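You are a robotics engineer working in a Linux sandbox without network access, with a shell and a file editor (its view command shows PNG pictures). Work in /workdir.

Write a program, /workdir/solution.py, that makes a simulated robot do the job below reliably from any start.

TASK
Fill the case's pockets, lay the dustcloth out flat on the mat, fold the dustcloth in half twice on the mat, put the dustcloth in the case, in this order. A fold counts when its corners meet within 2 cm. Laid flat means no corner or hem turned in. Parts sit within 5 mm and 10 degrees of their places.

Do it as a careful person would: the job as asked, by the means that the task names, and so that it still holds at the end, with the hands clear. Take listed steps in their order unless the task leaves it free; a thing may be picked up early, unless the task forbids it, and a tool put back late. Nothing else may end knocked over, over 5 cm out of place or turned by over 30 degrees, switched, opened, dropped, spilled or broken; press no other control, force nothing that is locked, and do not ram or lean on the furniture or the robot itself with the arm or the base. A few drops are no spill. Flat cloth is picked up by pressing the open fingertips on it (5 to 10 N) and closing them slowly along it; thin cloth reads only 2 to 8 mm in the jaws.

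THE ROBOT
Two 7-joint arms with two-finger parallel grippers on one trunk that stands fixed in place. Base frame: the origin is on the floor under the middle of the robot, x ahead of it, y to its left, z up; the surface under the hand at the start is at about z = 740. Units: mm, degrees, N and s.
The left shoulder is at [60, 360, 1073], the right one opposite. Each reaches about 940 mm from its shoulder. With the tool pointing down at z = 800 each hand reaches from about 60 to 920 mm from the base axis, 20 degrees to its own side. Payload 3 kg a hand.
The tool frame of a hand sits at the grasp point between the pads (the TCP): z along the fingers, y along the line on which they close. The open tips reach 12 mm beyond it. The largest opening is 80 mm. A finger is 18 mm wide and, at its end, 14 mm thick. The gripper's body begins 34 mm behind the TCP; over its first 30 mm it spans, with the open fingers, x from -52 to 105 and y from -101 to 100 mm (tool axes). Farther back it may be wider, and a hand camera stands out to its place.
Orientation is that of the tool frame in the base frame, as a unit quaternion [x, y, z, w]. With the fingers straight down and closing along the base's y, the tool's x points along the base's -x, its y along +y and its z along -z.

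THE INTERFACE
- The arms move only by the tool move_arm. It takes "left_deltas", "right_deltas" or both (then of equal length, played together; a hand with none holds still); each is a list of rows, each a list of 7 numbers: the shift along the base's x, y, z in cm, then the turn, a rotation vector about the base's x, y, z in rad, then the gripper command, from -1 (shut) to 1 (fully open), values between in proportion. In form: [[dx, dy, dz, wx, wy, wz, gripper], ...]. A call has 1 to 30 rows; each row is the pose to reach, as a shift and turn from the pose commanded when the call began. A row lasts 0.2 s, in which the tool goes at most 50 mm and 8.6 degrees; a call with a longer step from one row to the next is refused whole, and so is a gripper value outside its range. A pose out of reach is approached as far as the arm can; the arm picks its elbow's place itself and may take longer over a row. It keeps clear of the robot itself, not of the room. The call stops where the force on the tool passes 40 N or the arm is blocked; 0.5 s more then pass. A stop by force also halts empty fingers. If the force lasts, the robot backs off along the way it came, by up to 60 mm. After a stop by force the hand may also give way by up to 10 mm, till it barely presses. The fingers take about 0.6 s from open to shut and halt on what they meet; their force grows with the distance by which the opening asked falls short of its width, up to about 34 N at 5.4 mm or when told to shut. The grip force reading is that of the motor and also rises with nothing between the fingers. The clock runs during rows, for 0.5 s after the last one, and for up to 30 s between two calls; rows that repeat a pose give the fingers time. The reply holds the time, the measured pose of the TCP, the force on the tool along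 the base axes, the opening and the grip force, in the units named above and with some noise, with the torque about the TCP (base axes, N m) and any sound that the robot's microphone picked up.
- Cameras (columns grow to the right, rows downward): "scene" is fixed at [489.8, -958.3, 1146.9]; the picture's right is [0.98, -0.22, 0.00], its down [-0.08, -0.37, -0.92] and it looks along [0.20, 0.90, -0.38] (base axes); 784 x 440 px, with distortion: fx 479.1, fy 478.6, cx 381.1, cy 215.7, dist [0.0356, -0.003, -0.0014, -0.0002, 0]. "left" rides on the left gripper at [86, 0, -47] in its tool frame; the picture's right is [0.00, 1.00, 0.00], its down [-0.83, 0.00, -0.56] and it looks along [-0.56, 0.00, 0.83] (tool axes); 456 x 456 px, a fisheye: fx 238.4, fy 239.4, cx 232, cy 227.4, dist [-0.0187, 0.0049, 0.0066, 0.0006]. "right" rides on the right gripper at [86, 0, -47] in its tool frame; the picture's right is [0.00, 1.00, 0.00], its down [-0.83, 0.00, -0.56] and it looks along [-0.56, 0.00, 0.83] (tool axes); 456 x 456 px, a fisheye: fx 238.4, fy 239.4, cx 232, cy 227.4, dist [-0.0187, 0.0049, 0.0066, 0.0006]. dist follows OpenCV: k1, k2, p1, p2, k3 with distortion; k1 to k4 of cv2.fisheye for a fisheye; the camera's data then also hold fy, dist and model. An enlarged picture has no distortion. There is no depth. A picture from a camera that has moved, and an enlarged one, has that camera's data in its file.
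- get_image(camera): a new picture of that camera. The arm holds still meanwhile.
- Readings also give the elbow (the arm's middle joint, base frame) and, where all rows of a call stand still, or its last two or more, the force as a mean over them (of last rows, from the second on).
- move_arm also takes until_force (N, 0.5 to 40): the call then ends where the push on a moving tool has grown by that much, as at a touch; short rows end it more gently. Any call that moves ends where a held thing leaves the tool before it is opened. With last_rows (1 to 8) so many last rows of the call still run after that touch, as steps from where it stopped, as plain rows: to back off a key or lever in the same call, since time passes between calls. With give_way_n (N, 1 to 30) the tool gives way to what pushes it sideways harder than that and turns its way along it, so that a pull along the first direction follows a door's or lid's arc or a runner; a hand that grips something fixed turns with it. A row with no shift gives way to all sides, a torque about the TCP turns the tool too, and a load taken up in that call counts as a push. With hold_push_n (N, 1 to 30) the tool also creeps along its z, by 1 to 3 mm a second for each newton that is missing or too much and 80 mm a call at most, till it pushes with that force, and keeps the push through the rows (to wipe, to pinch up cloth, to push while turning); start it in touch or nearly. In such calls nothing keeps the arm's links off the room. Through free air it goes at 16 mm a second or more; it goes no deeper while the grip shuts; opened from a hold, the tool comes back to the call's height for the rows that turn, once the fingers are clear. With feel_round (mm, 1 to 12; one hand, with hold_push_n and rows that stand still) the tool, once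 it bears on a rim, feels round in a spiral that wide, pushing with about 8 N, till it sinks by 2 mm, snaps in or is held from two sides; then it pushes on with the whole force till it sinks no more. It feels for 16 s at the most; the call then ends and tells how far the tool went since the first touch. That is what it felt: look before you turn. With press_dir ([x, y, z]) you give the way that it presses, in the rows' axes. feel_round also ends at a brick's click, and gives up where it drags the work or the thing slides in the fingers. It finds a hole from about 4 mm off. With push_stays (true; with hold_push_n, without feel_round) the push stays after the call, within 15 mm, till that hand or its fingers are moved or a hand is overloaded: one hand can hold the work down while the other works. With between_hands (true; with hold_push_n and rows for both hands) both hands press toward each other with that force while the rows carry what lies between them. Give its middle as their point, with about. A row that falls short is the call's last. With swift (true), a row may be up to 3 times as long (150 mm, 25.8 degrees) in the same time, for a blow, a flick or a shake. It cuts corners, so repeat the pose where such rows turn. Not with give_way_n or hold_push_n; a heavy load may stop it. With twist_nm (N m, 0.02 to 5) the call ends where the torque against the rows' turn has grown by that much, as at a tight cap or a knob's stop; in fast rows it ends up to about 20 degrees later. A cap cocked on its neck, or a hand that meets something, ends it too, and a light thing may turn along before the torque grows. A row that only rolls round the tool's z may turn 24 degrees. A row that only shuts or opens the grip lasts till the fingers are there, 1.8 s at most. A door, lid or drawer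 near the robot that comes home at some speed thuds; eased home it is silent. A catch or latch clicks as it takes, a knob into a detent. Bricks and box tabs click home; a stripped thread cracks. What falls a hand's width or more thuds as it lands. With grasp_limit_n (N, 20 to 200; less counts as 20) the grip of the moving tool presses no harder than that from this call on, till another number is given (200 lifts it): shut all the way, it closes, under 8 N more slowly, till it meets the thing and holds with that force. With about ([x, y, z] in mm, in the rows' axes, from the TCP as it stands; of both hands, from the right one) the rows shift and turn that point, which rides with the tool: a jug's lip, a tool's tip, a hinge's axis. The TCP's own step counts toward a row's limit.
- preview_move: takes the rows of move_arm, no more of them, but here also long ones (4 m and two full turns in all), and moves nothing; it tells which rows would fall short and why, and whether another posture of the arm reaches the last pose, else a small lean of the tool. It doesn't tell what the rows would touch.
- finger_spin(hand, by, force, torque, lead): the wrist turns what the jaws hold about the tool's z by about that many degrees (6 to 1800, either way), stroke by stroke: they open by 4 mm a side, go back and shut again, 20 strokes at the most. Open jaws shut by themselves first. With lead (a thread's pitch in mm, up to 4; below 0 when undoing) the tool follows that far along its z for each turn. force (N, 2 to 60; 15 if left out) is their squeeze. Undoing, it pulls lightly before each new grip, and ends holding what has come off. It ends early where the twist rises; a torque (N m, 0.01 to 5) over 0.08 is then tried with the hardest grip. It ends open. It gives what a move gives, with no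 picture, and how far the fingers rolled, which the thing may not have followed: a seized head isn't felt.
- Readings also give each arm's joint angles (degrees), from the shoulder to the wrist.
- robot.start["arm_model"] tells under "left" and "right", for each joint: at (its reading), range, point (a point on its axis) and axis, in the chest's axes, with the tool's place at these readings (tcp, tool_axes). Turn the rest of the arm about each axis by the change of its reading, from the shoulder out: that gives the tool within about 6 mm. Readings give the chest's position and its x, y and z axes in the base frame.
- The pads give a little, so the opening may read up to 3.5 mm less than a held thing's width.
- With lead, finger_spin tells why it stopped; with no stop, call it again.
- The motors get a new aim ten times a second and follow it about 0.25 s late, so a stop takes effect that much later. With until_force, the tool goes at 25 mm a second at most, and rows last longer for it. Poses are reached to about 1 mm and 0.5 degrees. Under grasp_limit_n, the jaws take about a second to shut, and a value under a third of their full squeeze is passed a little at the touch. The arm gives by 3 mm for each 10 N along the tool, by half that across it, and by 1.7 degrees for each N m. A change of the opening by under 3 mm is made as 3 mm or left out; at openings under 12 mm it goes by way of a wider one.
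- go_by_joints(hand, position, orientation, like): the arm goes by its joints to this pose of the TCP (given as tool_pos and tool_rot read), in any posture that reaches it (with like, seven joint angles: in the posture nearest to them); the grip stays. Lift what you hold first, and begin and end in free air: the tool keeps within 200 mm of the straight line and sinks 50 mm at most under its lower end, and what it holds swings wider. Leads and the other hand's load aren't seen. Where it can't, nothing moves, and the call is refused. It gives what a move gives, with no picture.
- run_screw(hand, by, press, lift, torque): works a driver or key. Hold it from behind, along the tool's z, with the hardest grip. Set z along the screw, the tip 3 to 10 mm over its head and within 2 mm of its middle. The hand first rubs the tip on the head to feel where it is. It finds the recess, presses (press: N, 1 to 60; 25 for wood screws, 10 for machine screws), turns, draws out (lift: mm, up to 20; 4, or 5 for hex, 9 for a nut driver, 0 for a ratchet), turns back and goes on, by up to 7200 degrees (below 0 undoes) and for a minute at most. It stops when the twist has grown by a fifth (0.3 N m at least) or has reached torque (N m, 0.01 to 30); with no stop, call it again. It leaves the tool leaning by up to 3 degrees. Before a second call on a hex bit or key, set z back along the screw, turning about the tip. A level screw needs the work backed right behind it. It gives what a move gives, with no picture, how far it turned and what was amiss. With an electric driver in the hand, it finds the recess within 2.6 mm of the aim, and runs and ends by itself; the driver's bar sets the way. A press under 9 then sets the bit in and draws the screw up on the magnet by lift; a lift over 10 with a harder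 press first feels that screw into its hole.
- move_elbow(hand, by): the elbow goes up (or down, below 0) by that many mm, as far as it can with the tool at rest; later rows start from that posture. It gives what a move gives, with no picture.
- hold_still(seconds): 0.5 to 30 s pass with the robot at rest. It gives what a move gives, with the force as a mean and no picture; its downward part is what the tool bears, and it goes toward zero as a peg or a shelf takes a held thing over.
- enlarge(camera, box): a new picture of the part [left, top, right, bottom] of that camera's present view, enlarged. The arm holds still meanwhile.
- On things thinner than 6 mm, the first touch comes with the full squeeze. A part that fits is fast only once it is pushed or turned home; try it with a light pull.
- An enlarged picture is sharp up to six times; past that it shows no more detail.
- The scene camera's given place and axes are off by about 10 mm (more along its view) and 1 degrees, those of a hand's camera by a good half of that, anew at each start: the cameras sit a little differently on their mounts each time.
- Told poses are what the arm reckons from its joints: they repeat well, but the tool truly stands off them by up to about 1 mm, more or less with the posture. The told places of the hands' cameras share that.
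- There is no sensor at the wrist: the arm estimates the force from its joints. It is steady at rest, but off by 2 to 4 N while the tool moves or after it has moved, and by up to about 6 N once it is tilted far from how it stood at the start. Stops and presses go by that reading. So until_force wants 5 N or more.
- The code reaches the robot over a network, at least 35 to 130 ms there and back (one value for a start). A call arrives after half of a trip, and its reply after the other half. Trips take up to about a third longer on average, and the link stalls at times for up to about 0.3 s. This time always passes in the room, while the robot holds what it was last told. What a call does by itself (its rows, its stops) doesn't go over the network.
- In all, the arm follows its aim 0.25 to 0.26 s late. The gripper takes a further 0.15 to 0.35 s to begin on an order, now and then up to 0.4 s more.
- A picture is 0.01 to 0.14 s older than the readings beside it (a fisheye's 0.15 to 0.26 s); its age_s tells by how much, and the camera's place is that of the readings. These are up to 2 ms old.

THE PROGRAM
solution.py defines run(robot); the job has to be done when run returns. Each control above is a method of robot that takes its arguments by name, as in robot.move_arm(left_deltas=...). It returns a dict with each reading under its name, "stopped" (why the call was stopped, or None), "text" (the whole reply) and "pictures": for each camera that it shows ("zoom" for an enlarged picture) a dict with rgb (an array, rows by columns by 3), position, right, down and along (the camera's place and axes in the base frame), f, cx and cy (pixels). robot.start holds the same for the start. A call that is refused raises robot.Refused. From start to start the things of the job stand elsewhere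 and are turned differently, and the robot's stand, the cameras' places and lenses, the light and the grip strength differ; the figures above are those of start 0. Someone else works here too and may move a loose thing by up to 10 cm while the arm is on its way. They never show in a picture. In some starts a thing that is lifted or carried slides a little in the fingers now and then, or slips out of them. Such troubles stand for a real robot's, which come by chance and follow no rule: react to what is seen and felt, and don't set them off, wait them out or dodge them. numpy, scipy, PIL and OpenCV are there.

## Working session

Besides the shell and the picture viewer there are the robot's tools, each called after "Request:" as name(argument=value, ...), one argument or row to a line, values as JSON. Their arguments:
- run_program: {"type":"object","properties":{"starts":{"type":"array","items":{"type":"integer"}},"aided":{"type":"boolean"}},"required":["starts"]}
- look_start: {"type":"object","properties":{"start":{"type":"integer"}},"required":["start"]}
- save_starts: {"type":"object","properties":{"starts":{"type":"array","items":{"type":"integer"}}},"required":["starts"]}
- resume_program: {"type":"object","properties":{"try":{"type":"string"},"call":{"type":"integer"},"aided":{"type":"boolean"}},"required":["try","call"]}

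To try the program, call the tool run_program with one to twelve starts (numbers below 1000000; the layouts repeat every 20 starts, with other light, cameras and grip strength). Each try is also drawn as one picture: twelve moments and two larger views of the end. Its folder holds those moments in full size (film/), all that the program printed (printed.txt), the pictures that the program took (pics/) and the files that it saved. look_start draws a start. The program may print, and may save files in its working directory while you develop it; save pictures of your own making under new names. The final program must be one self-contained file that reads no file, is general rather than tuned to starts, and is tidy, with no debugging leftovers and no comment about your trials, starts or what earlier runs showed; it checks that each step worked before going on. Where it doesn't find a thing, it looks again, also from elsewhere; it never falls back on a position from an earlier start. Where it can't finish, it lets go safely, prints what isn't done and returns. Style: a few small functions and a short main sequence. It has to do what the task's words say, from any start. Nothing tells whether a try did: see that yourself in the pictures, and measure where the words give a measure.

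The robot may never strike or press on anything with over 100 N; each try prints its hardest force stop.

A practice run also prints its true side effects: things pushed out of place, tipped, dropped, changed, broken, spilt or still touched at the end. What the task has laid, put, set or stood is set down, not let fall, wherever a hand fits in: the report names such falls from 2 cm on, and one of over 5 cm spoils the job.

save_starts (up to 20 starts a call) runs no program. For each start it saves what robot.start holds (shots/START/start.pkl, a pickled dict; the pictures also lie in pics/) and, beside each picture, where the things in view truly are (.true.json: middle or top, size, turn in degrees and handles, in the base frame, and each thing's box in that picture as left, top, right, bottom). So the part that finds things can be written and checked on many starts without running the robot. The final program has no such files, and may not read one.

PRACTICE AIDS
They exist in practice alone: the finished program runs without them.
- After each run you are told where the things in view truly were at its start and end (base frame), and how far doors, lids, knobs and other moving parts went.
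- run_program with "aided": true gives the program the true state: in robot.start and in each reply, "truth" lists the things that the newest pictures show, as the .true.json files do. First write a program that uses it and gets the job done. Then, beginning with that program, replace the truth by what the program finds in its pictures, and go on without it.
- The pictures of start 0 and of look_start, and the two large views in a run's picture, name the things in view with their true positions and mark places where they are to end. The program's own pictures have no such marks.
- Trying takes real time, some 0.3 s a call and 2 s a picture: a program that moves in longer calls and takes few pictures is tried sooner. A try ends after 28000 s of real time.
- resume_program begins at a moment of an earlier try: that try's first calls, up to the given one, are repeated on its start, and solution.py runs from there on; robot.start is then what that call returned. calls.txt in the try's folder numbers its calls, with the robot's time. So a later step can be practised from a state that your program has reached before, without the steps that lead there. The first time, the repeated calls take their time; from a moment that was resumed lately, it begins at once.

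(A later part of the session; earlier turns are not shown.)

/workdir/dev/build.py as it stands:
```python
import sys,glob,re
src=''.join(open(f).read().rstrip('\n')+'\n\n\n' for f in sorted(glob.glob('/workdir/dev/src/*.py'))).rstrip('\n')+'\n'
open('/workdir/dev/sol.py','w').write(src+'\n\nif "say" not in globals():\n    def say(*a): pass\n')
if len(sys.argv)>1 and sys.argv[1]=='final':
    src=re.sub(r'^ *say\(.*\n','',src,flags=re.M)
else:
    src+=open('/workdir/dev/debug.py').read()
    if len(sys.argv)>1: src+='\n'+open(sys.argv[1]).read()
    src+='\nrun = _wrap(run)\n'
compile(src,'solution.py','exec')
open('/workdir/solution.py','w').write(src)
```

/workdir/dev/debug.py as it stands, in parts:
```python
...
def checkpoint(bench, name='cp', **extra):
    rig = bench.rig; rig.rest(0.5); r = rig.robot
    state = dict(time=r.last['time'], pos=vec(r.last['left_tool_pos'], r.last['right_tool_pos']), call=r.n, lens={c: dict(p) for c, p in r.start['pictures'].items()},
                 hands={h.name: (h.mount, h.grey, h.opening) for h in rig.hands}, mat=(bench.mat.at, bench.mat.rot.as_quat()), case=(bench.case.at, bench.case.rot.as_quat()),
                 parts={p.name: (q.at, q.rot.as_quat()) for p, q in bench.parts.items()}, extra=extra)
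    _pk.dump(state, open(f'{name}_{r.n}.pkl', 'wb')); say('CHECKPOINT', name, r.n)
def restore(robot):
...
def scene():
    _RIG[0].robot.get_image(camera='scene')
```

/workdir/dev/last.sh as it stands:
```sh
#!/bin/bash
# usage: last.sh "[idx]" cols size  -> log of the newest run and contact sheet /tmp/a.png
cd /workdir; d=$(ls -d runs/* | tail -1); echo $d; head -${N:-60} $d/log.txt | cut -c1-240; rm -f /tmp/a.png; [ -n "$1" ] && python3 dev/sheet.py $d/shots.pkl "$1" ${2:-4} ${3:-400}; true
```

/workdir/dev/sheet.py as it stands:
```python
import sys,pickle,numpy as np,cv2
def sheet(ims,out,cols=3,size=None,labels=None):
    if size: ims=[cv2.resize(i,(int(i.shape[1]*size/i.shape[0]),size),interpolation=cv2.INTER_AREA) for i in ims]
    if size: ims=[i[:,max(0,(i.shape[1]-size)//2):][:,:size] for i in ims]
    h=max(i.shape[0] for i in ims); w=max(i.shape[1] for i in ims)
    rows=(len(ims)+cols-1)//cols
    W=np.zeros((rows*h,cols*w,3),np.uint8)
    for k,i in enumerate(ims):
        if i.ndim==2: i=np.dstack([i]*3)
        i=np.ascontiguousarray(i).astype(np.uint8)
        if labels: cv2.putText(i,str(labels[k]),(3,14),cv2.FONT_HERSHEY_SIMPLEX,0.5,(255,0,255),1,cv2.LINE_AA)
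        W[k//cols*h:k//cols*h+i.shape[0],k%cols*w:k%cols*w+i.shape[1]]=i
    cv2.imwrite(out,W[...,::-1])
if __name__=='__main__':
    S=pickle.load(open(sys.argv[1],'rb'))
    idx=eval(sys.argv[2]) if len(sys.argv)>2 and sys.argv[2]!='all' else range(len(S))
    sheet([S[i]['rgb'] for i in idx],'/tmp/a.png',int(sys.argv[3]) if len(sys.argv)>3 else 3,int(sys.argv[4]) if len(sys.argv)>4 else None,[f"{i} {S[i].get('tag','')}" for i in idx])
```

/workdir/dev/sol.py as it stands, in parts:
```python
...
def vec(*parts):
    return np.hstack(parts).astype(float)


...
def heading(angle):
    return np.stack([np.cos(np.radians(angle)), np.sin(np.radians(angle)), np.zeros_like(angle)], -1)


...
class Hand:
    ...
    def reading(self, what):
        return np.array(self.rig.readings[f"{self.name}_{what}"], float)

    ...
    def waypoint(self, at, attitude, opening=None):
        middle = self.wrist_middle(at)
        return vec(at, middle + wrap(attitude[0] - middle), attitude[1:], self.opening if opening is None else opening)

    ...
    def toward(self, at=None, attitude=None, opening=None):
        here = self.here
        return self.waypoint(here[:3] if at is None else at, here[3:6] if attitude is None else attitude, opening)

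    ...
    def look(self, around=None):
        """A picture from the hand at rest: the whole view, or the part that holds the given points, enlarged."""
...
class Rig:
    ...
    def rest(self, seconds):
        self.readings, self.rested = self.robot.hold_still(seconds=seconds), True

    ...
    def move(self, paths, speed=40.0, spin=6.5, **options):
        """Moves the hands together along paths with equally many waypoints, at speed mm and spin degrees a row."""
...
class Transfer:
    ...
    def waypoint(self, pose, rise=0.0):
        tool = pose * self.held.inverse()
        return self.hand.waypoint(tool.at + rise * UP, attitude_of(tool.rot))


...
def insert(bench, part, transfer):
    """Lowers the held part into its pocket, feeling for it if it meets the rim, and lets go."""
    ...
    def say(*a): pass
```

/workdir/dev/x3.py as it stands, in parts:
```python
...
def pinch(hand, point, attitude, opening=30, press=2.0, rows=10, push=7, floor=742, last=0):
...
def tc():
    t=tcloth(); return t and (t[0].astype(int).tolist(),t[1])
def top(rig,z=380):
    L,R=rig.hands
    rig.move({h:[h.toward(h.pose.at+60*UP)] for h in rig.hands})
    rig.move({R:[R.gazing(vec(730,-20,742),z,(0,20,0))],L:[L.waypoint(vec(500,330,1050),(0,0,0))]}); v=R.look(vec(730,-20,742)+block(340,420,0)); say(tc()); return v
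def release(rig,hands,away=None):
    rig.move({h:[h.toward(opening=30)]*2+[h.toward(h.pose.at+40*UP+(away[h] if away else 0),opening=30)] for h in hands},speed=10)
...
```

Request:
resume_program(
  try="runs/018_start4",
  call=245,
  aided=true,
)

```text
start 4: the program ran to its end; ended at 509 s after 74 calls; force stops 0; side effects: none; picture: runs/021_start4/film.png
truly, at the start (base frame, mm): grease pot middle [625.0, 47.0, 763.0], turned 94.0 degrees; thread lock bottle middle [718.0, 119.0, 782.0], turned 86.0 degrees; tape roll middle [808.0, -160.0, 754.0], turned -58.0 degrees; wax stick middle [802.0, 55.0, 773.0], turned -166.0 degrees; bit box middle [664.0, -173.0, 756.0], turned 96.0 degrees; short screwdriver middle [761.0, -34.0, 756.0], turned -142.0 degrees; dustcloth middle [804.0, 258.0, 764.0], its own corners [[733.0, 298.0, 741.0], [778.0, 188.0, 740.0], [819.0, 167.0, 741.0], [877.0, 369.0, 743.0]], 24% lying open; mat top [745.0, -50.0, 742.0], turned -90.0 degrees; case top [676.0, -410.0, 744.0], turned -90.0 degrees
truly, at the end (base frame, mm): grease pot middle [888.0, -325.0, 793.0], turned 45.0 degrees; thread lock bottle middle [894.0, -399.0, 812.0], turned 52.0 degrees; tape roll middle [814.0, -332.0, 784.0], turned -87.0 degrees; wax stick middle [814.0, -404.0, 803.0], turned 169.0 degrees; bit box middle [812.0, -482.0, 786.0], turned 90.0 degrees; short screwdriver middle [891.0, -480.0, 794.0], turned 135.0 degrees; dustcloth middle [672.0, 8.0, 749.0], its own corners [[785.0, 61.0, 743.0], [590.0, -197.0, 745.0], [821.0, -20.0, 754.0], [644.0, 210.0, 741.0]], 49% lying open; mat top [745.0, -50.0, 742.0], turned -90.0 degrees; case top [676.0, -410.0, 744.0], turned -90.0 degrees; leaflet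 middle [1067.0, -87.0, 873.0], turned -91.0 degrees; blue kit case middle [750.0, -410.0, 763.0], turned -90.0 degrees
```

```bash
cd /workdir; dev/last.sh; python3 - <<'E'
import sys,glob,pickle; sys.path.insert(0,'/workdir/dev')
from sheet import sheet
S=pickle.load(open(sorted(glob.glob('/workdir/runs/*'))[-1]+'/shots.pkl','rb'))
sheet([s['rgb'][190:430,110:350] for s in S if s['cam']=='left'],'/tmp/a.png',4,300)
E
```

```text
runs/021_start4
restored /workdir/runs/018_start4/cpx_245.pkl 0.33166247903548857
[253 t388.5] pinch left [767.  57.] (3, 0, 0) (26, 2.0, 10, 7, 0) touch 1.1 4.6 end 0.9 6.9 dt 8.8 WIDTH 0.0
[255 t389.6] ([[787, 59, 743], [555, -191, 743], [807, -70, 753], [613, 210, 743]], 0.54)
[262 t403.7] pinch left [758.   57.5] (3, 0, 0) (40, 2.0, 10, 7, 0) touch 1.6 4.1 end 1.2 6.5 dt 5.7 WIDTH 1.7
[264 t404.7] ([[785, 61, 746], [560, -192, 744], [811, -50, 752], [616, 210, 744]], 0.52)
[271 t423.4] pinch left [758.   60.5] (3, 10, 0) (40, 2.0, 10, 7, 0) touch 1.5 4.8 end 1.0 7.0 dt 9.9 WIDTH 2.0
[273 t424.5] ([[785, 61, 748], [563, -191, 742], [812, -44, 753], [618, 211, 744]], 0.51)
[280 t439.7] pinch left [751.   61.2] (3, 0, 0) (50, 2.0, 12, 7, 0) touch 1.9 4.2 end 1.4 6.5 dt 6.5 WIDTH 2.0
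[282 t440.7] ([[785, 60, 748], [575, -197, 750], [814, -32, 753], [629, 209, 744]], 0.49)
[289 t455.4] pinch left [751.   60.2] (3, 15, 0) (50, 2.0, 12, 7, 0) touch 1.8 5.0 end 1.0 6.0 dt 5.7 WIDTH 2.3
[291 t456.4] ([[785, 62, 747], [588, -196, 743], [820, -19, 753], [629, 209, 743]], 0.49)
[298 t472.6] pinch left [755.   62.4] (93, 0, 0) (40, 2.0, 10, 7, 0) touch 2.0 4.4 end 1.6 8.1 dt 4.4 WIDTH 0.0
[300 t473.6] ([[785, 61, 743], [588, -196, 743], [820, -19, 753], [631, 210, 743]], 0.5)
[307 t486.9] pinch left [763.   60.8] (93, 0, 0) (34, 2.0, 10, 7, 0) touch 2.1 5.0 end 1.6 8.7 dt 4.1 WIDTH 0.0
[309 t488.0] ([[785, 62, 744], [588, -196, 743], [820, -19, 753], [632, 210, 742]], 0.5)
[316 t505.5] pinch left [757.   60.5] (93, 0, 0) (50, 2.0, 12, 7, 0) touch 2.1 3.7 end 1.8 7.2 dt 9.0 WIDTH 1.7
[318 t506.6] ([[785, 62, 743], [590, -197, 746], [821, -20, 754], [643, 210, 742]], 0.49)
real 292 cpu 1
```

View /tmp/a.png

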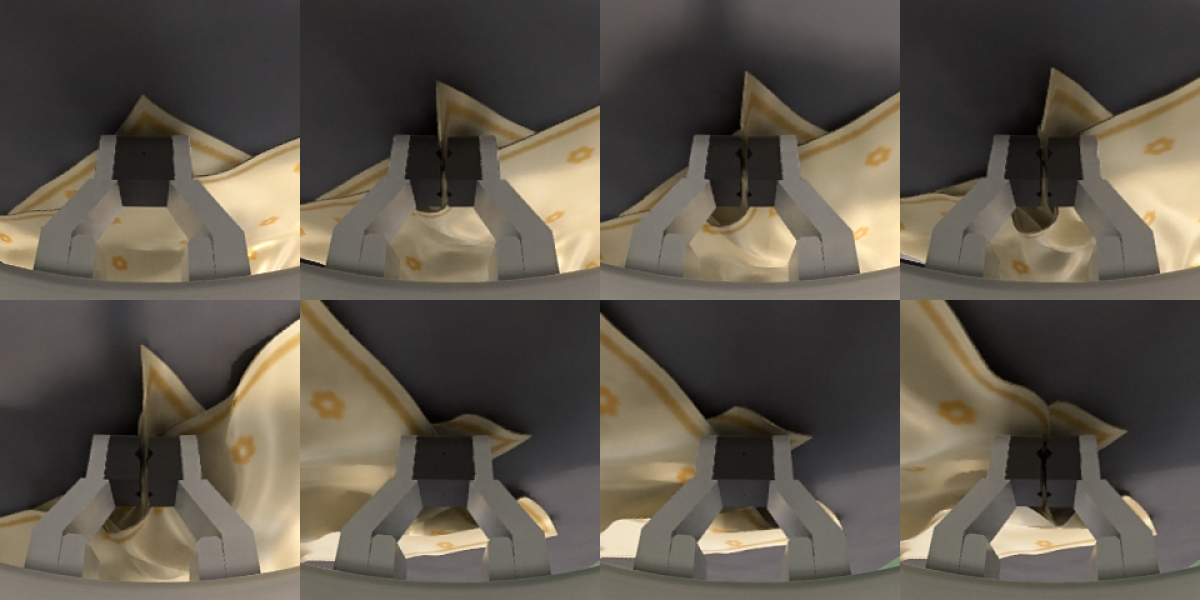

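```bash
cd /workdir && cat dev/xp.py > dev/x3.py; cat >> dev/x3.py <<'E'
def run(robot):
    bench=restore(robot); rig=bench.rig; L,R=rig.hands
    rig.move({R:[R.waypoint(vec(560,-250,900),(-90,0,0))]})
    for op,inset in ((46,26),(54,30)):
        if pinch(L,vec(787,58,742)+inset*heading(183.),(3,10,0),op): break
    for op,inset in ((40,22),(50,30)):
        if pinch(R,vec(557,-191,742)+inset*heading(60.),(-120,0,0),op): break
    L.look(); R.look()
    rig.move({L:[L.toward(vec(740,90,900),(45,0,0)),L.toward(vec(720,130,1080),(90,0,0))],R:[R.toward(vec(600,-175,900),(-100,0,0)),R.toward(vec(720,-170,1080),(-90,0,0))]},speed=20)
    rig.rest(1.0); scene(); say(tc(),L.reading('width'),R.reading('width'),L.reading('contact_force'),R.reading('contact_force'))
    checkpoint(bench,'cpx')
    rig.move({h:[h.waypoint(vec(860,y,1060),(90*h.side,0,-30*h.side)),h.waypoint(vec(860,y,990),(90*h.side,0,-30*h.side)),h.waypoint(vec(610,y,760),(110*h.side,0,0))] for h,y in ((L,135),(R,-175))},speed=20)
    scene(); say(tc())
    release(rig,rig.hands); top(rig)
    checkpoint(bench,'cpx')
E
python3 dev/build.py dev/x3.py
```

```text
(no output)
```

Request:
resume_program(
  try="runs/018_start4",
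  call=245,
  aided=true,
)

```text
start 4: the program ran to its end; ended at 428 s after 27 calls; force stops 0; side effects: none; picture: runs/022_start4/film.png
truly, at the start (base frame, mm): grease pot middle [625.0, 47.0, 763.0], turned 94.0 degrees; thread lock bottle middle [718.0, 119.0, 782.0], turned 86.0 degrees; tape roll middle [808.0, -160.0, 754.0], turned -58.0 degrees; wax stick middle [802.0, 55.0, 773.0], turned -166.0 degrees; bit box middle [664.0, -173.0, 756.0], turned 96.0 degrees; short screwdriver middle [761.0, -34.0, 756.0], turned -142.0 degrees; dustcloth middle [804.0, 258.0, 764.0], its own corners [[733.0, 298.0, 741.0], [778.0, 188.0, 740.0], [819.0, 167.0, 741.0], [877.0, 369.0, 743.0]], 24% lying open; mat top [745.0, -50.0, 742.0], turned -90.0 degrees; case top [676.0, -410.0, 744.0], turned -90.0 degrees
truly, at the end (base frame, mm): grease pot middle [888.0, -325.0, 793.0], turned 45.0 degrees; thread lock bottle middle [894.0, -399.0, 812.0], turned 52.0 degrees; tape roll middle [814.0, -332.0, 784.0], turned -87.0 degrees; wax stick middle [814.0, -404.0, 803.0], turned 169.0 degrees; bit box middle [812.0, -482.0, 786.0], turned 90.0 degrees; short screwdriver middle [891.0, -480.0, 794.0], turned 135.0 degrees; dustcloth middle [648.0, 18.0, 752.0], its own corners [[601.0, 145.0, 749.0], [603.0, -189.0, 744.0], [722.0, 68.0, 765.0], [788.0, 130.0, 760.0]], 32% lying open; mat top [745.0, -50.0, 742.0], turned -90.0 degrees; case top [676.0, -410.0, 744.0], turned -90.0 degrees; leaflet middle [1067.0, -87.0, 873.0], turned -91.0 degrees
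```

```bash
cd /workdir; dev/last.sh "range(5)" 5 320
```

```text
runs/022_start4
restored /workdir/runs/018_start4/cpx_245.pkl 0.33166247903548857
[252 t386.5] pinch left [761.   56.6] (3, 10, 0) (46, 2.0, 10, 7, 0) touch 1.4 6.2 end 1.0 7.2 dt 6.2 WIDTH 1.7
[257 t402.7] pinch right [ 568.  -171.9] (-120, 0, 0) (40, 2.0, 10, 7, 0) touch 1.7 4.9 end 1.3 5.8 dt 9.2 WIDTH 2.3
[263 t410.0] ([[719, 145, 1060], [721, -192, 1072], [750, 66, 954], [701, 151, 885]], 0.16) 1.7 2.3 [-0.5 -0.8 -0.2] [ 1.3 -0.6 -0.5]
[264 t411.1] CHECKPOINT cpx 264
[266 t417.5] ([[607, 145, 742], [606, -192, 755], [721, 66, 769], [789, 129, 759]], 0.31)
[271 t426.8] ([[601, 145, 749], [603, -189, 744], [722, 68, 765], [788, 130, 760]], 0.32)
[272 t427.9] CHECKPOINT cpx 272
real 132 cpu 1
```

View /tmp/a.png

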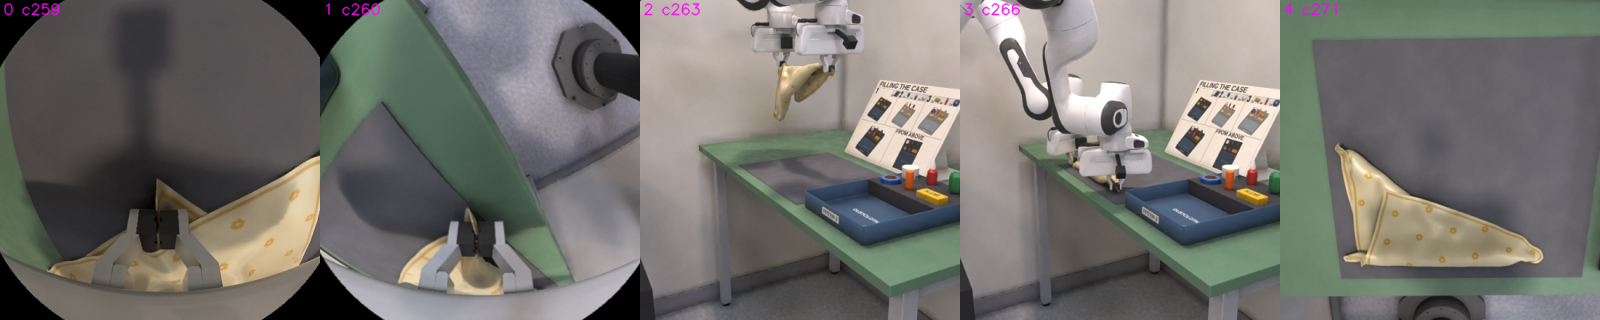

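```bash
cd /workdir && cat dev/xp.py > dev/x3.py; cat >> dev/x3.py <<'E'
def run(robot):
    bench=restore(robot); rig=bench.rig; L,R=rig.hands
    for op,inset in ((46,5),(54,10)):
        if pinch(L,vec(603,212,742)+inset*heading(-70.),(110,0,0),op): break
    for op,inset in ((46,26),(54,30)):
        if pinch(R,vec(807,-70,742)+inset*heading(166.),(-14,15,0),op): break
    L.look(); R.look()
    rig.move({L:[L.toward(vec(630,180,900),(100,0,0)),L.toward(vec(720,130,1080),(90,0,0))],R:[R.toward(vec(760,-85,900),(-45,0,0)),R.toward(vec(720,-170,1080),(-90,0,0))]},speed=20)
    rig.rest(1.0); scene(); say(tc(),L.reading('width'),R.reading('width'),L.reading('contact_force'),R.reading('contact_force'))
    checkpoint(bench,'cpx')
    rig.move({h:[h.waypoint(vec(860,y,1060),(90*h.side,0,-30*h.side)),h.waypoint(vec(860,y,990),(90*h.side,0,-30*h.side)),h.waypoint(vec(610,y,760),(110*h.side,0,0))] for h,y in ((L,130),(R,-170))},speed=20)
    scene(); say(tc())
    release(rig,rig.hands); top(rig)
    checkpoint(bench,'cpx')
E
python3 dev/build.py dev/x3.py
```

```text
(no output)
```

Request:
resume_program(
  try="runs/018_start4",
  call=245,
  aided=true,
)

```text
start 4: the program ran to its end; ended at 425 s after 30 calls; force stops 2, the hardest at 40 N; side effects: none; picture: runs/023_start4/film.png
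truly, at the start (base frame, mm): grease pot middle [625.0, 47.0, 763.0], turned 94.0 degrees; thread lock bottle middle [718.0, 119.0, 782.0], turned 86.0 degrees; tape roll middle [808.0, -160.0, 754.0], turned -58.0 degrees; wax stick middle [802.0, 55.0, 773.0], turned -166.0 degrees; bit box middle [664.0, -173.0, 756.0], turned 96.0 degrees; short screwdriver middle [761.0, -34.0, 756.0], turned -142.0 degrees; dustcloth middle [804.0, 258.0, 764.0], its own corners [[733.0, 298.0, 741.0], [778.0, 188.0, 740.0], [819.0, 167.0, 741.0], [877.0, 369.0, 743.0]], 24% lying open; mat top [745.0, -50.0, 742.0], turned -90.0 degrees; case top [676.0, -410.0, 744.0], turned -90.0 degrees
truly, at the end (base frame, mm): grease pot middle [888.0, -325.0, 793.0], turned 45.0 degrees; thread lock bottle middle [894.0, -399.0, 812.0], turned 52.0 degrees; tape roll middle [814.0, -332.0, 784.0], turned -87.0 degrees; wax stick middle [814.0, -404.0, 803.0], turned 169.0 degrees; bit box middle [812.0, -482.0, 786.0], turned 90.0 degrees; short screwdriver middle [891.0, -480.0, 794.0], turned 135.0 degrees; dustcloth middle [732.0, -33.0, 746.0], its own corners [[883.0, 137.0, 743.0], [821.0, -208.0, 743.0], [583.0, -169.0, 743.0], [591.0, 126.0, 743.0]], 80% lying open; mat top [745.0, -50.0, 742.0], turned -90.0 degrees; case top [676.0, -410.0, 744.0], turned -90.0 degrees; leaflet middle [1067.0, -87.0, 873.0], turned -91.0 degrees
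```

```bash
cd /workdir; dev/last.sh "range(5)" 5 320
```

```text
runs/023_start4
restored /workdir/runs/018_start4/cpx_245.pkl 0.33166247903548857
   [stop] 249 stopped in row 2 (left hand): the force on the tool passed its limit a
[249 t372.7] MISHAP
[250 t373.7] pinch left [604.7 207.3] (110, 0, 0) (46, 2.0, 10, 7, 0) touch -2.4 6.0 end -2.4 1.5 dt 1.2 WIDTH 0.0
   [stop] 254 stopped in row 5 (left hand): the force on the tool passed its limit a
[254 t381.5] MISHAP
[255 t382.9] pinch left [606.4 202.6] (110, 0, 0) (54, 2.0, 10, 7, 0) touch -2.3 6.5 end -2.4 3.7 dt 2.5 WIDTH 1.7
[260 t399.9] pinch right [781.8 -63.7] (-14, 15, 0) (46, 2.0, 10, 7, 0) touch 1.4 5.4 end 1.0 7.0 dt 7.5 WIDTH 2.0
[266 t407.1] ([[717, 133, 800], [677, -198, 831], [719, -183, 1082], [720, 127, 1084]], 0.19) 1.7 2.0 [-0.2 -0.4  0.2] [ 2.3 -1.6 -0.2]
[267 t408.3] CHECKPOINT cpx 267
[269 t414.8] ([[883, 137, 743], [821, -208, 743], [605, -182, 762], [611, 127, 765]], 0.79)
[274 t423.3] ([[883, 137, 743], [821, -208, 743], [583, -169, 743], [591, 126, 743]], 0.8)
[275 t424.5] CHECKPOINT cpx 275
real 92 cpu 1
```

View /tmp/a.png

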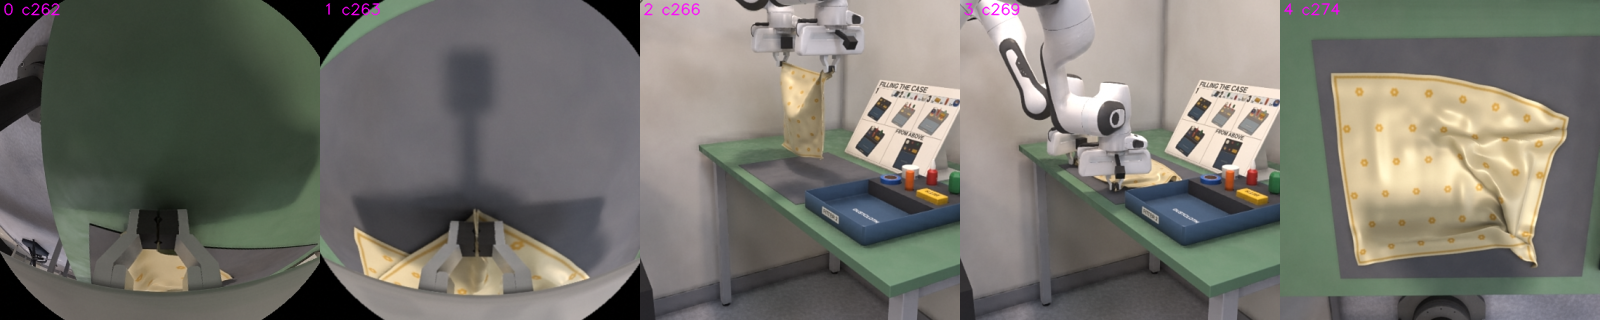

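```bash
cd /workdir && ls dev dev/src runs | head -100 && wc -l dev/src/*.py
```

```text
dev:
__pycache__
build.py
cam.py
debug.py
last.sh
lib.py
sheet.py
sol.py
src
x1.py
x2.py
x3.py
xp.py

dev/src:
10_core.py
20_things.py
30_bench.py
40_parts.py

runs:
002_start0
003_start0
004_start0
005_start0
006_start1
006_start11
006_start13
006_start19
006_start2
006_start4
006_start5
006_start6
007_start0
007_start11
008_start0
008_start11
009_start0
009_start1
009_start2
009_start3
010_start0
010_start4
010_start5
010_start6
011_start0
011_start11
011_start4
011_start6
012_start4
013_start4
014_start4
015_start4
016_start4
017_start4
018_start4
019_start4
020_start4
021_start4
022_start4
023_start4
  348 dev/src/10_core.py
  184 dev/src/20_things.py
  101 dev/src/30_bench.py
  243 dev/src/40_parts.py
  876 total
```

```bash
cd /workdir && cat dev/src/10_core.py
```

```text
"""Fill the kit case's pockets, spread the dustcloth, fold it twice and stow it in the case.

Lengths are in mm and angles in degrees, in the robot's base frame. A hand's attitude is (facing, lean, roll):
the compass direction of its camera side, how far the fingers lean that way, and their sideways lean.
"""
from dataclasses import dataclass
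from functools import cached_property

import cv2
import numpy as np
from scipy.optimize import least_squares
from scipy.spatial.transform import Rotation

UP = np.array([0.0, 0.0, 1.0])
LENS = np.array([86.0, 0.0, -47.0])
CAMERA_AXES = np.array([[0, 1, 0], [-0.8275, 0, -0.5615], [-0.5615, 0, 0.8275]])
GAZE = np.array([-0.37, 0.0, 0.93])
FULL_OPENING = 80.0


class Trouble(Exception):
    """A step has failed in a way that the program cannot mend."""


class Mishap(Exception):
    """Something has slipped or was not where it seemed, so that the step has to be taken up anew."""


# ---------------------------------------------------------------- geometry

def vec(*parts):
    return np.hstack(parts).astype(float)


def norm(v):
    return np.linalg.norm(v, axis=-1)


def unit(v):
    return v / np.maximum(norm(v), 1e-9)[..., None]


def heading(angle):
    return np.stack([np.cos(np.radians(angle)), np.sin(np.radians(angle)), np.zeros_like(angle)], -1)


def bearing(v):
    return np.degrees(np.arctan2(v[..., 1], v[..., 0]))


def wrap(angle, period=360):
    return (angle + period / 2) % period - period / 2


def turn(yaw, pitch=0.0, roll=0.0):
    return Rotation.from_euler("ZYX", [yaw, pitch, roll], degrees=True)


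def tool_turn(attitude):
    return Rotation.from_euler("ZXY", [attitude[0], attitude[2], -attitude[1]], degrees=True) * turn(0, 0, 180)


def attitude_of(rot):
    facing, roll, pitch = (rot * turn(0, 0, 180)).as_euler("ZXY", degrees=True)
    return vec(facing, -pitch, roll)


def lattice(xs, ys, zs):
    return np.stack(np.meshgrid(xs, ys, zs, indexing="ij"), -1).reshape(-1, 3).astype(float)


def disc(radius):
    return cv2.getStructuringElement(cv2.MORPH_ELLIPSE, (2 * radius + 1, 2 * radius + 1))


def filled_hull(shape, px):
    hull = cv2.convexHull(np.round(np.clip(px, -1e4, 1e4) * 16).astype(np.int32))
    return cv2.fillConvexPoly(np.zeros(shape[:2], np.uint8), hull, 1, shift=4) > 0


def grown(mask, radius):
    """The mask widened by so many pixels, or narrowed if below zero."""
    return (cv2.dilate if radius > 0 else cv2.erode)(mask.astype(np.uint8), disc(abs(int(radius)))) > 0


def block(x, y, z):
    """The corners of a box of this size that stands on the origin."""
    return lattice([-x / 2, x / 2], [-y / 2, y / 2], [0, z])


def rings(*levels, sides=36):
    """Points on circles about the z axis, each given as (radius, height)."""
    return np.vstack([radius * heading(np.arange(sides) * 360 / sides) + z * UP for radius, z in levels])


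@dataclass
class Pose:
    at: np.ndarray
    rot: Rotation

    def __call__(self, points):
        return np.asarray(points) @ self.rot.as_matrix().T + self.at

    def __mul__(self, other):
        return Pose(self(other.at), self.rot * other.rot)

    def inverse(self):
        return Pose(-self.rot.inv().apply(self.at), self.rot.inv())

    @property
    def yaw(self):
        return bearing(self.rot.apply([1, 0, 0]))


class Plan:
    """A level raster about a point, for pictures and heights as seen from straight above."""

    def __init__(self, centre, half_x, half_y, cell):
        self.origin, self.cell = vec(centre[0] + half_x, centre[1] + half_y, centre[2]), cell
        self.shape = int(2 * half_x / cell), int(2 * half_y / cell)

    def world(self, px):
        px = np.asarray(px, float)
        return self.origin - self.cell * np.stack([px[..., 1], px[..., 0], 0 * px[..., 0]], -1)

    def pixels(self, points):
        return (self.origin - np.asarray(points))[..., 1::-1] / self.cell

    @cached_property
    def points(self):
        return self.world(np.dstack(np.indices(self.shape)[::-1]))

    def footprint(self, points):
        return filled_hull(self.shape, self.pixels(points))


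# ---------------------------------------------------------------- cameras

class View:
    """A picture with its camera; mount is the camera's true offset (shift, rotation vector) from its told place."""

    def __init__(self, picture, mount, grey=(1, 1, 1)):
        self.rgb, self.grey = np.ascontiguousarray(picture["rgb"]), np.float32(grey)
        self.focal = vec(picture["f"], picture.get("fy", picture["f"]))
        self.centre = vec(picture["cx"], picture["cy"])
        self.dist = np.array(picture["dist"], float) if picture.get("model") == "fisheye" else None
        axes = np.array([picture["right"], picture["down"], picture["along"]], float).T
        self.told = Pose(vec(picture["position"]), Rotation.from_matrix(axes))
        self.remount(mount)

    def remount(self, mount):
        pose = self.told * Pose(mount[:3], Rotation.from_rotvec(mount[3:]))
        self.at, self.axes = pose.at, pose.rot.as_matrix()

    def pixels(self, points):
        seen = (np.asarray(points, float) - self.at) @ self.axes
        across, depth = seen[..., :2], seen[..., 2]
        if self.dist is None:
            return across / np.maximum(depth, 1e-3)[..., None] * self.focal + self.centre
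        angle = np.minimum(np.arctan2(norm(across), depth), 1.4)
        radius = angle * np.polyval(vec(self.dist[::-1], 1), angle ** 2)
        return unit(across) * radius[..., None] * self.focal + self.centre

    def own_rays(self, px):
        flat = ((np.asarray(px, float) - self.centre) / self.focal).reshape(-1, 1, 2)
        if self.dist is not None:
            flat = cv2.fisheye.undistortPoints(flat, np.eye(3), self.dist)
        return unit(np.c_[flat.reshape(-1, 2), np.ones(len(flat))])

    def rays(self, px):
        return self.own_rays(px) @ self.axes.T

    def on_level(self, px, z):
        rays = self.rays(px)
        return self.at + rays * ((z - self.at[2]) / np.minimum(rays[:, 2:], -1e-3))

    def sample(self, points, image=None):
        px = self.pixels(points).astype(np.float32)
        return cv2.remap(self.rgb if image is None else image, px[..., 0], px[..., 1], cv2.INTER_LINEAR)

    def colours(self, plan=None, blur=0.8):
        """White-balanced hue, saturation and brightness (the median being 1) of the picture or of its plan."""
        rgb = cv2.GaussianBlur(self.rgb / self.grey, (0, 0), blur)
        hue, saturation, value = cv2.split(cv2.cvtColor(self.sample(plan.points, rgb) if plan else rgb, cv2.COLOR_RGB2HSV))
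        return hue, saturation, value / np.median(value[value > 0])

    def clear(self, points):
        """Which points are in the picture and not behind the camera's own hand, if that is open."""
        ray = unit((np.asarray(points, float) - self.at) @ self.axes)
        px = self.pixels(points)
        down = np.degrees(np.arctan2(ray[..., 1], ray[..., 2]))
        inside = np.all((px > 2) & (px < vec(self.rgb.shape[1::-1]) - 3), -1)
        return inside & (ray[..., 2] > 0.57) & ((down < 9) | ((down < 31) & (np.abs(ray[..., 0]) < 0.23)))


def fit_mount(views, plan):
    """The camera offset that makes rays to the same features meet best, or None if too few features match."""
    sift, found = cv2.SIFT_create(contrastThreshold=0.015, enable_precise_upscale=True), []
    for view in views:
        grey = cv2.cvtColor(view.sample(plan.points), cv2.COLOR_RGB2GRAY)
        keys, codes = sift.detectAndCompute(grey, cv2.erode(view.clear(plan.points).astype(np.uint8), disc(4)))
        if len(keys) > 1:
            places = plan.world([key.pt for key in keys])
            found.append((view, view.own_rays(view.pixels(places)), places, codes))
    pairs = []
    for i, (one, rays, places, codes) in enumerate(found):
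        for other, other_rays, other_places, other_codes in found[:i]:
            same = [(a.queryIdx, a.trainIdx) for a, b in cv2.BFMatcher().knnMatch(codes, other_codes, k=2)
                    if a.distance < 0.75 * b.distance and norm(places[a.queryIdx] - other_places[a.trainIdx]) < 60]
            if same:
                pairs.append((one, rays[np.array(same)[:, 0]], other, other_rays[np.array(same)[:, 1]]))

    def gaps(mount):
        for view in views:
            view.remount(mount)
        normals = [np.cross(a @ one.axes.T, b @ other.axes.T) for one, a, other, b in pairs]
        return vec(*[n @ (pair[0].at - pair[2].at) / np.maximum(norm(n), 0.02) for n, pair in zip(normals, pairs)],
                   mount / [20, 20, 20, 0.04, 0.04, 0.04])

    mount = np.zeros(6)
    for scale in (3, 1, 0.4):
        mount = least_squares(gaps, mount, loss="cauchy", f_scale=scale, x_scale=[1, 1, 1, .005, .005, .005]).x
    return mount if np.sum(np.abs(gaps(mount)) < 1) > 60 else None


# ---------------------------------------------------------------- arms

class Hand:
    """One arm with its gripper and camera. A waypoint is (x, y, z, facing, lean, roll, opening)."""

    def __init__(self, rig, name, side):
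        self.rig, self.name, self.side = rig, name, side
        self.shoulder = vec(rig.readings["chest position"]) + [60, 360 * side, 0]
        self.opening, self.mount, self.grey = FULL_OPENING, np.zeros(6), np.ones(3)

    def reading(self, what):
        return np.array(self.rig.readings[f"{self.name}_{what}"], float)

    @property
    def pose(self):
        return Pose(self.reading("tool_pos"), Rotation.from_quat(self.reading("tool_rot")))

    @property
    def here(self):
        return self.waypoint(self.pose.at, attitude_of(self.pose.rot))

    def wrist_middle(self, at):
        """The facing at which the last joint is in the middle of its range."""
        return bearing(vec(at) - self.shoulder) + 135 * self.side

    def waypoint(self, at, attitude, opening=None):
        middle = self.wrist_middle(at)
        return vec(at, middle + wrap(attitude[0] - middle), attitude[1:], self.opening if opening is None else opening)

    def overreach(self, at, attitude):
        """By how much the wrist would be farther from the shoulder than a nearly straight arm allows."""
        along = tool_turn(attitude).apply(UP)
        flange = at - 207 * along - self.shoulder
        return np.hypot(flange @ along, norm(np.cross(flange, along)) - 88) - 700

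    def reaches(self, at, attitude):
        return self.overreach(at, attitude) < 0 and abs(wrap(attitude[0] - self.wrist_middle(at))) < 155

    def drawn_in(self, waypoint):
        """The waypoint, brought level toward the shoulder if it lies beyond the arm's length."""
        for _ in range(3):
            excess = max(self.overreach(waypoint[:3], waypoint[3:6]) - 6, 0)
            waypoint = vec(waypoint[:2] - excess * unit(waypoint[:2] - self.shoulder[:2]), waypoint[2:])
        return waypoint

    def is_at(self, waypoint):
        askew = (tool_turn(waypoint[3:6]) * self.pose.rot.inv()).magnitude()
        return norm(self.pose.at - waypoint[:3]) < 8 and np.degrees(askew) < 3

    def toward(self, at=None, attitude=None, opening=None):
        here = self.here
        return self.waypoint(here[:3] if at is None else at, here[3:6] if attitude is None else attitude, opening)

    def go(self, at=None, attitude=None, opening=None, **options):
        return self.rig.move({self: [self.toward(at, attitude, opening)]}, **options)

    def gazing(self, target, distance, attitude):
        """The waypoint from which the camera sees the target well clear of the fingers."""
        return self.waypoint(target - tool_turn(attitude).apply(LENS + distance * GAZE), attitude)

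    def look(self, around=None):
        """A picture from the hand at rest: the whole view, or the part that holds the given points, enlarged."""
        if not self.rig.rested:
            self.rig.rest(0.5)
        if around is None:
            picture = self.rig.robot.get_image(camera=self.name)["pictures"][self.name]
        else:
            lens = self.rig.robot.start["pictures"][self.name]
            axes = self.pose.rot * Rotation.from_matrix(CAMERA_AXES.T)
            px = View({**lens, "position": self.pose(LENS), **dict(zip(("right", "down", "along"), axes.as_matrix().T))},
                      self.mount).pixels(around)
            side = min(lens["rgb"].shape[:2])
            half = np.clip(np.ptp(px, axis=0).max() / 2, 40, side / 2)
            middle = np.clip((px.min(0) + px.max(0)) / 2, half, side - half)
            box = [int(edge) for edge in vec(middle - half, middle + half)]
            picture = self.rig.robot.enlarge(camera=self.name, box=box)["pictures"]["zoom"]
        return View(picture, self.mount, self.grey)


class Rig:
    """The robot with its latest readings."""

    def __init__(self, robot):
        self.robot, self.readings, self.rested = robot, robot.start, False
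        self.left, self.right = Hand(self, "left", 1), Hand(self, "right", -1)
        self.hands = self.left, self.right

    def rest(self, seconds):
        self.readings, self.rested = self.robot.hold_still(seconds=seconds), True

    def play(self, rows, **options):
        """Runs the hands through their waypoints, one a row; tells whether they got through without the touch asked for."""
        deltas = {}
        for hand, points in rows.items():
            pose = hand.pose
            deltas[hand.name + "_deltas"] = [
                vec((p[:3] - pose.at) / 10, (tool_turn(p[3:6]) * pose.rot.inv()).as_rotvec(),
                    np.clip(2 * p[6] / FULL_OPENING - 1, -1, 1)).tolist() for p in points]
            hand.opening = points[-1][6]
        try:
            self.readings, self.rested = self.robot.move_arm(**deltas, **options), False
        except self.robot.Refused as refusal:
            raise Mishap(refusal) from refusal
        stop = self.readings["stopped"]
        if stop and ("left the tool" in stop or "its limit" in stop or not options.keys() & {"until_force", "feel_round"}):
            raise Mishap(stop)
        return not stop

    def move(self, paths, speed=40.0, spin=6.5, **options):
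        """Moves the hands together along paths with equally many waypoints, at speed mm and spin degrees a row."""
        corners = np.array([[hand.here, *path] for hand, path in paths.items()]).swapaxes(0, 1)
        rows = []
        for start, end in zip(corners, corners[1:]):
            way = end - start
            swing = np.hypot(np.abs(way[:, 3]) + np.abs(way[:, 5]), way[:, 4])
            count = int(np.ceil(max(norm(way[:, :3]).max() / speed, swing.max() / spin, 1)))
            rows += [[hand.drawn_in(w) for hand, w in zip(paths, start + way * k / count)] for k in range(1, count + 1)]
        for chunk in np.array_split(np.array(rows), -(-len(rows) // 30)):
            if not self.play(dict(zip(paths, chunk.swapaxes(0, 1))), **options):
                return False
            if "hold_push_n" not in options and not all(hand.is_at(w) for hand, w in zip(paths, chunk[-1])):
                raise Mishap("a pose was out of reach")
        return True
```

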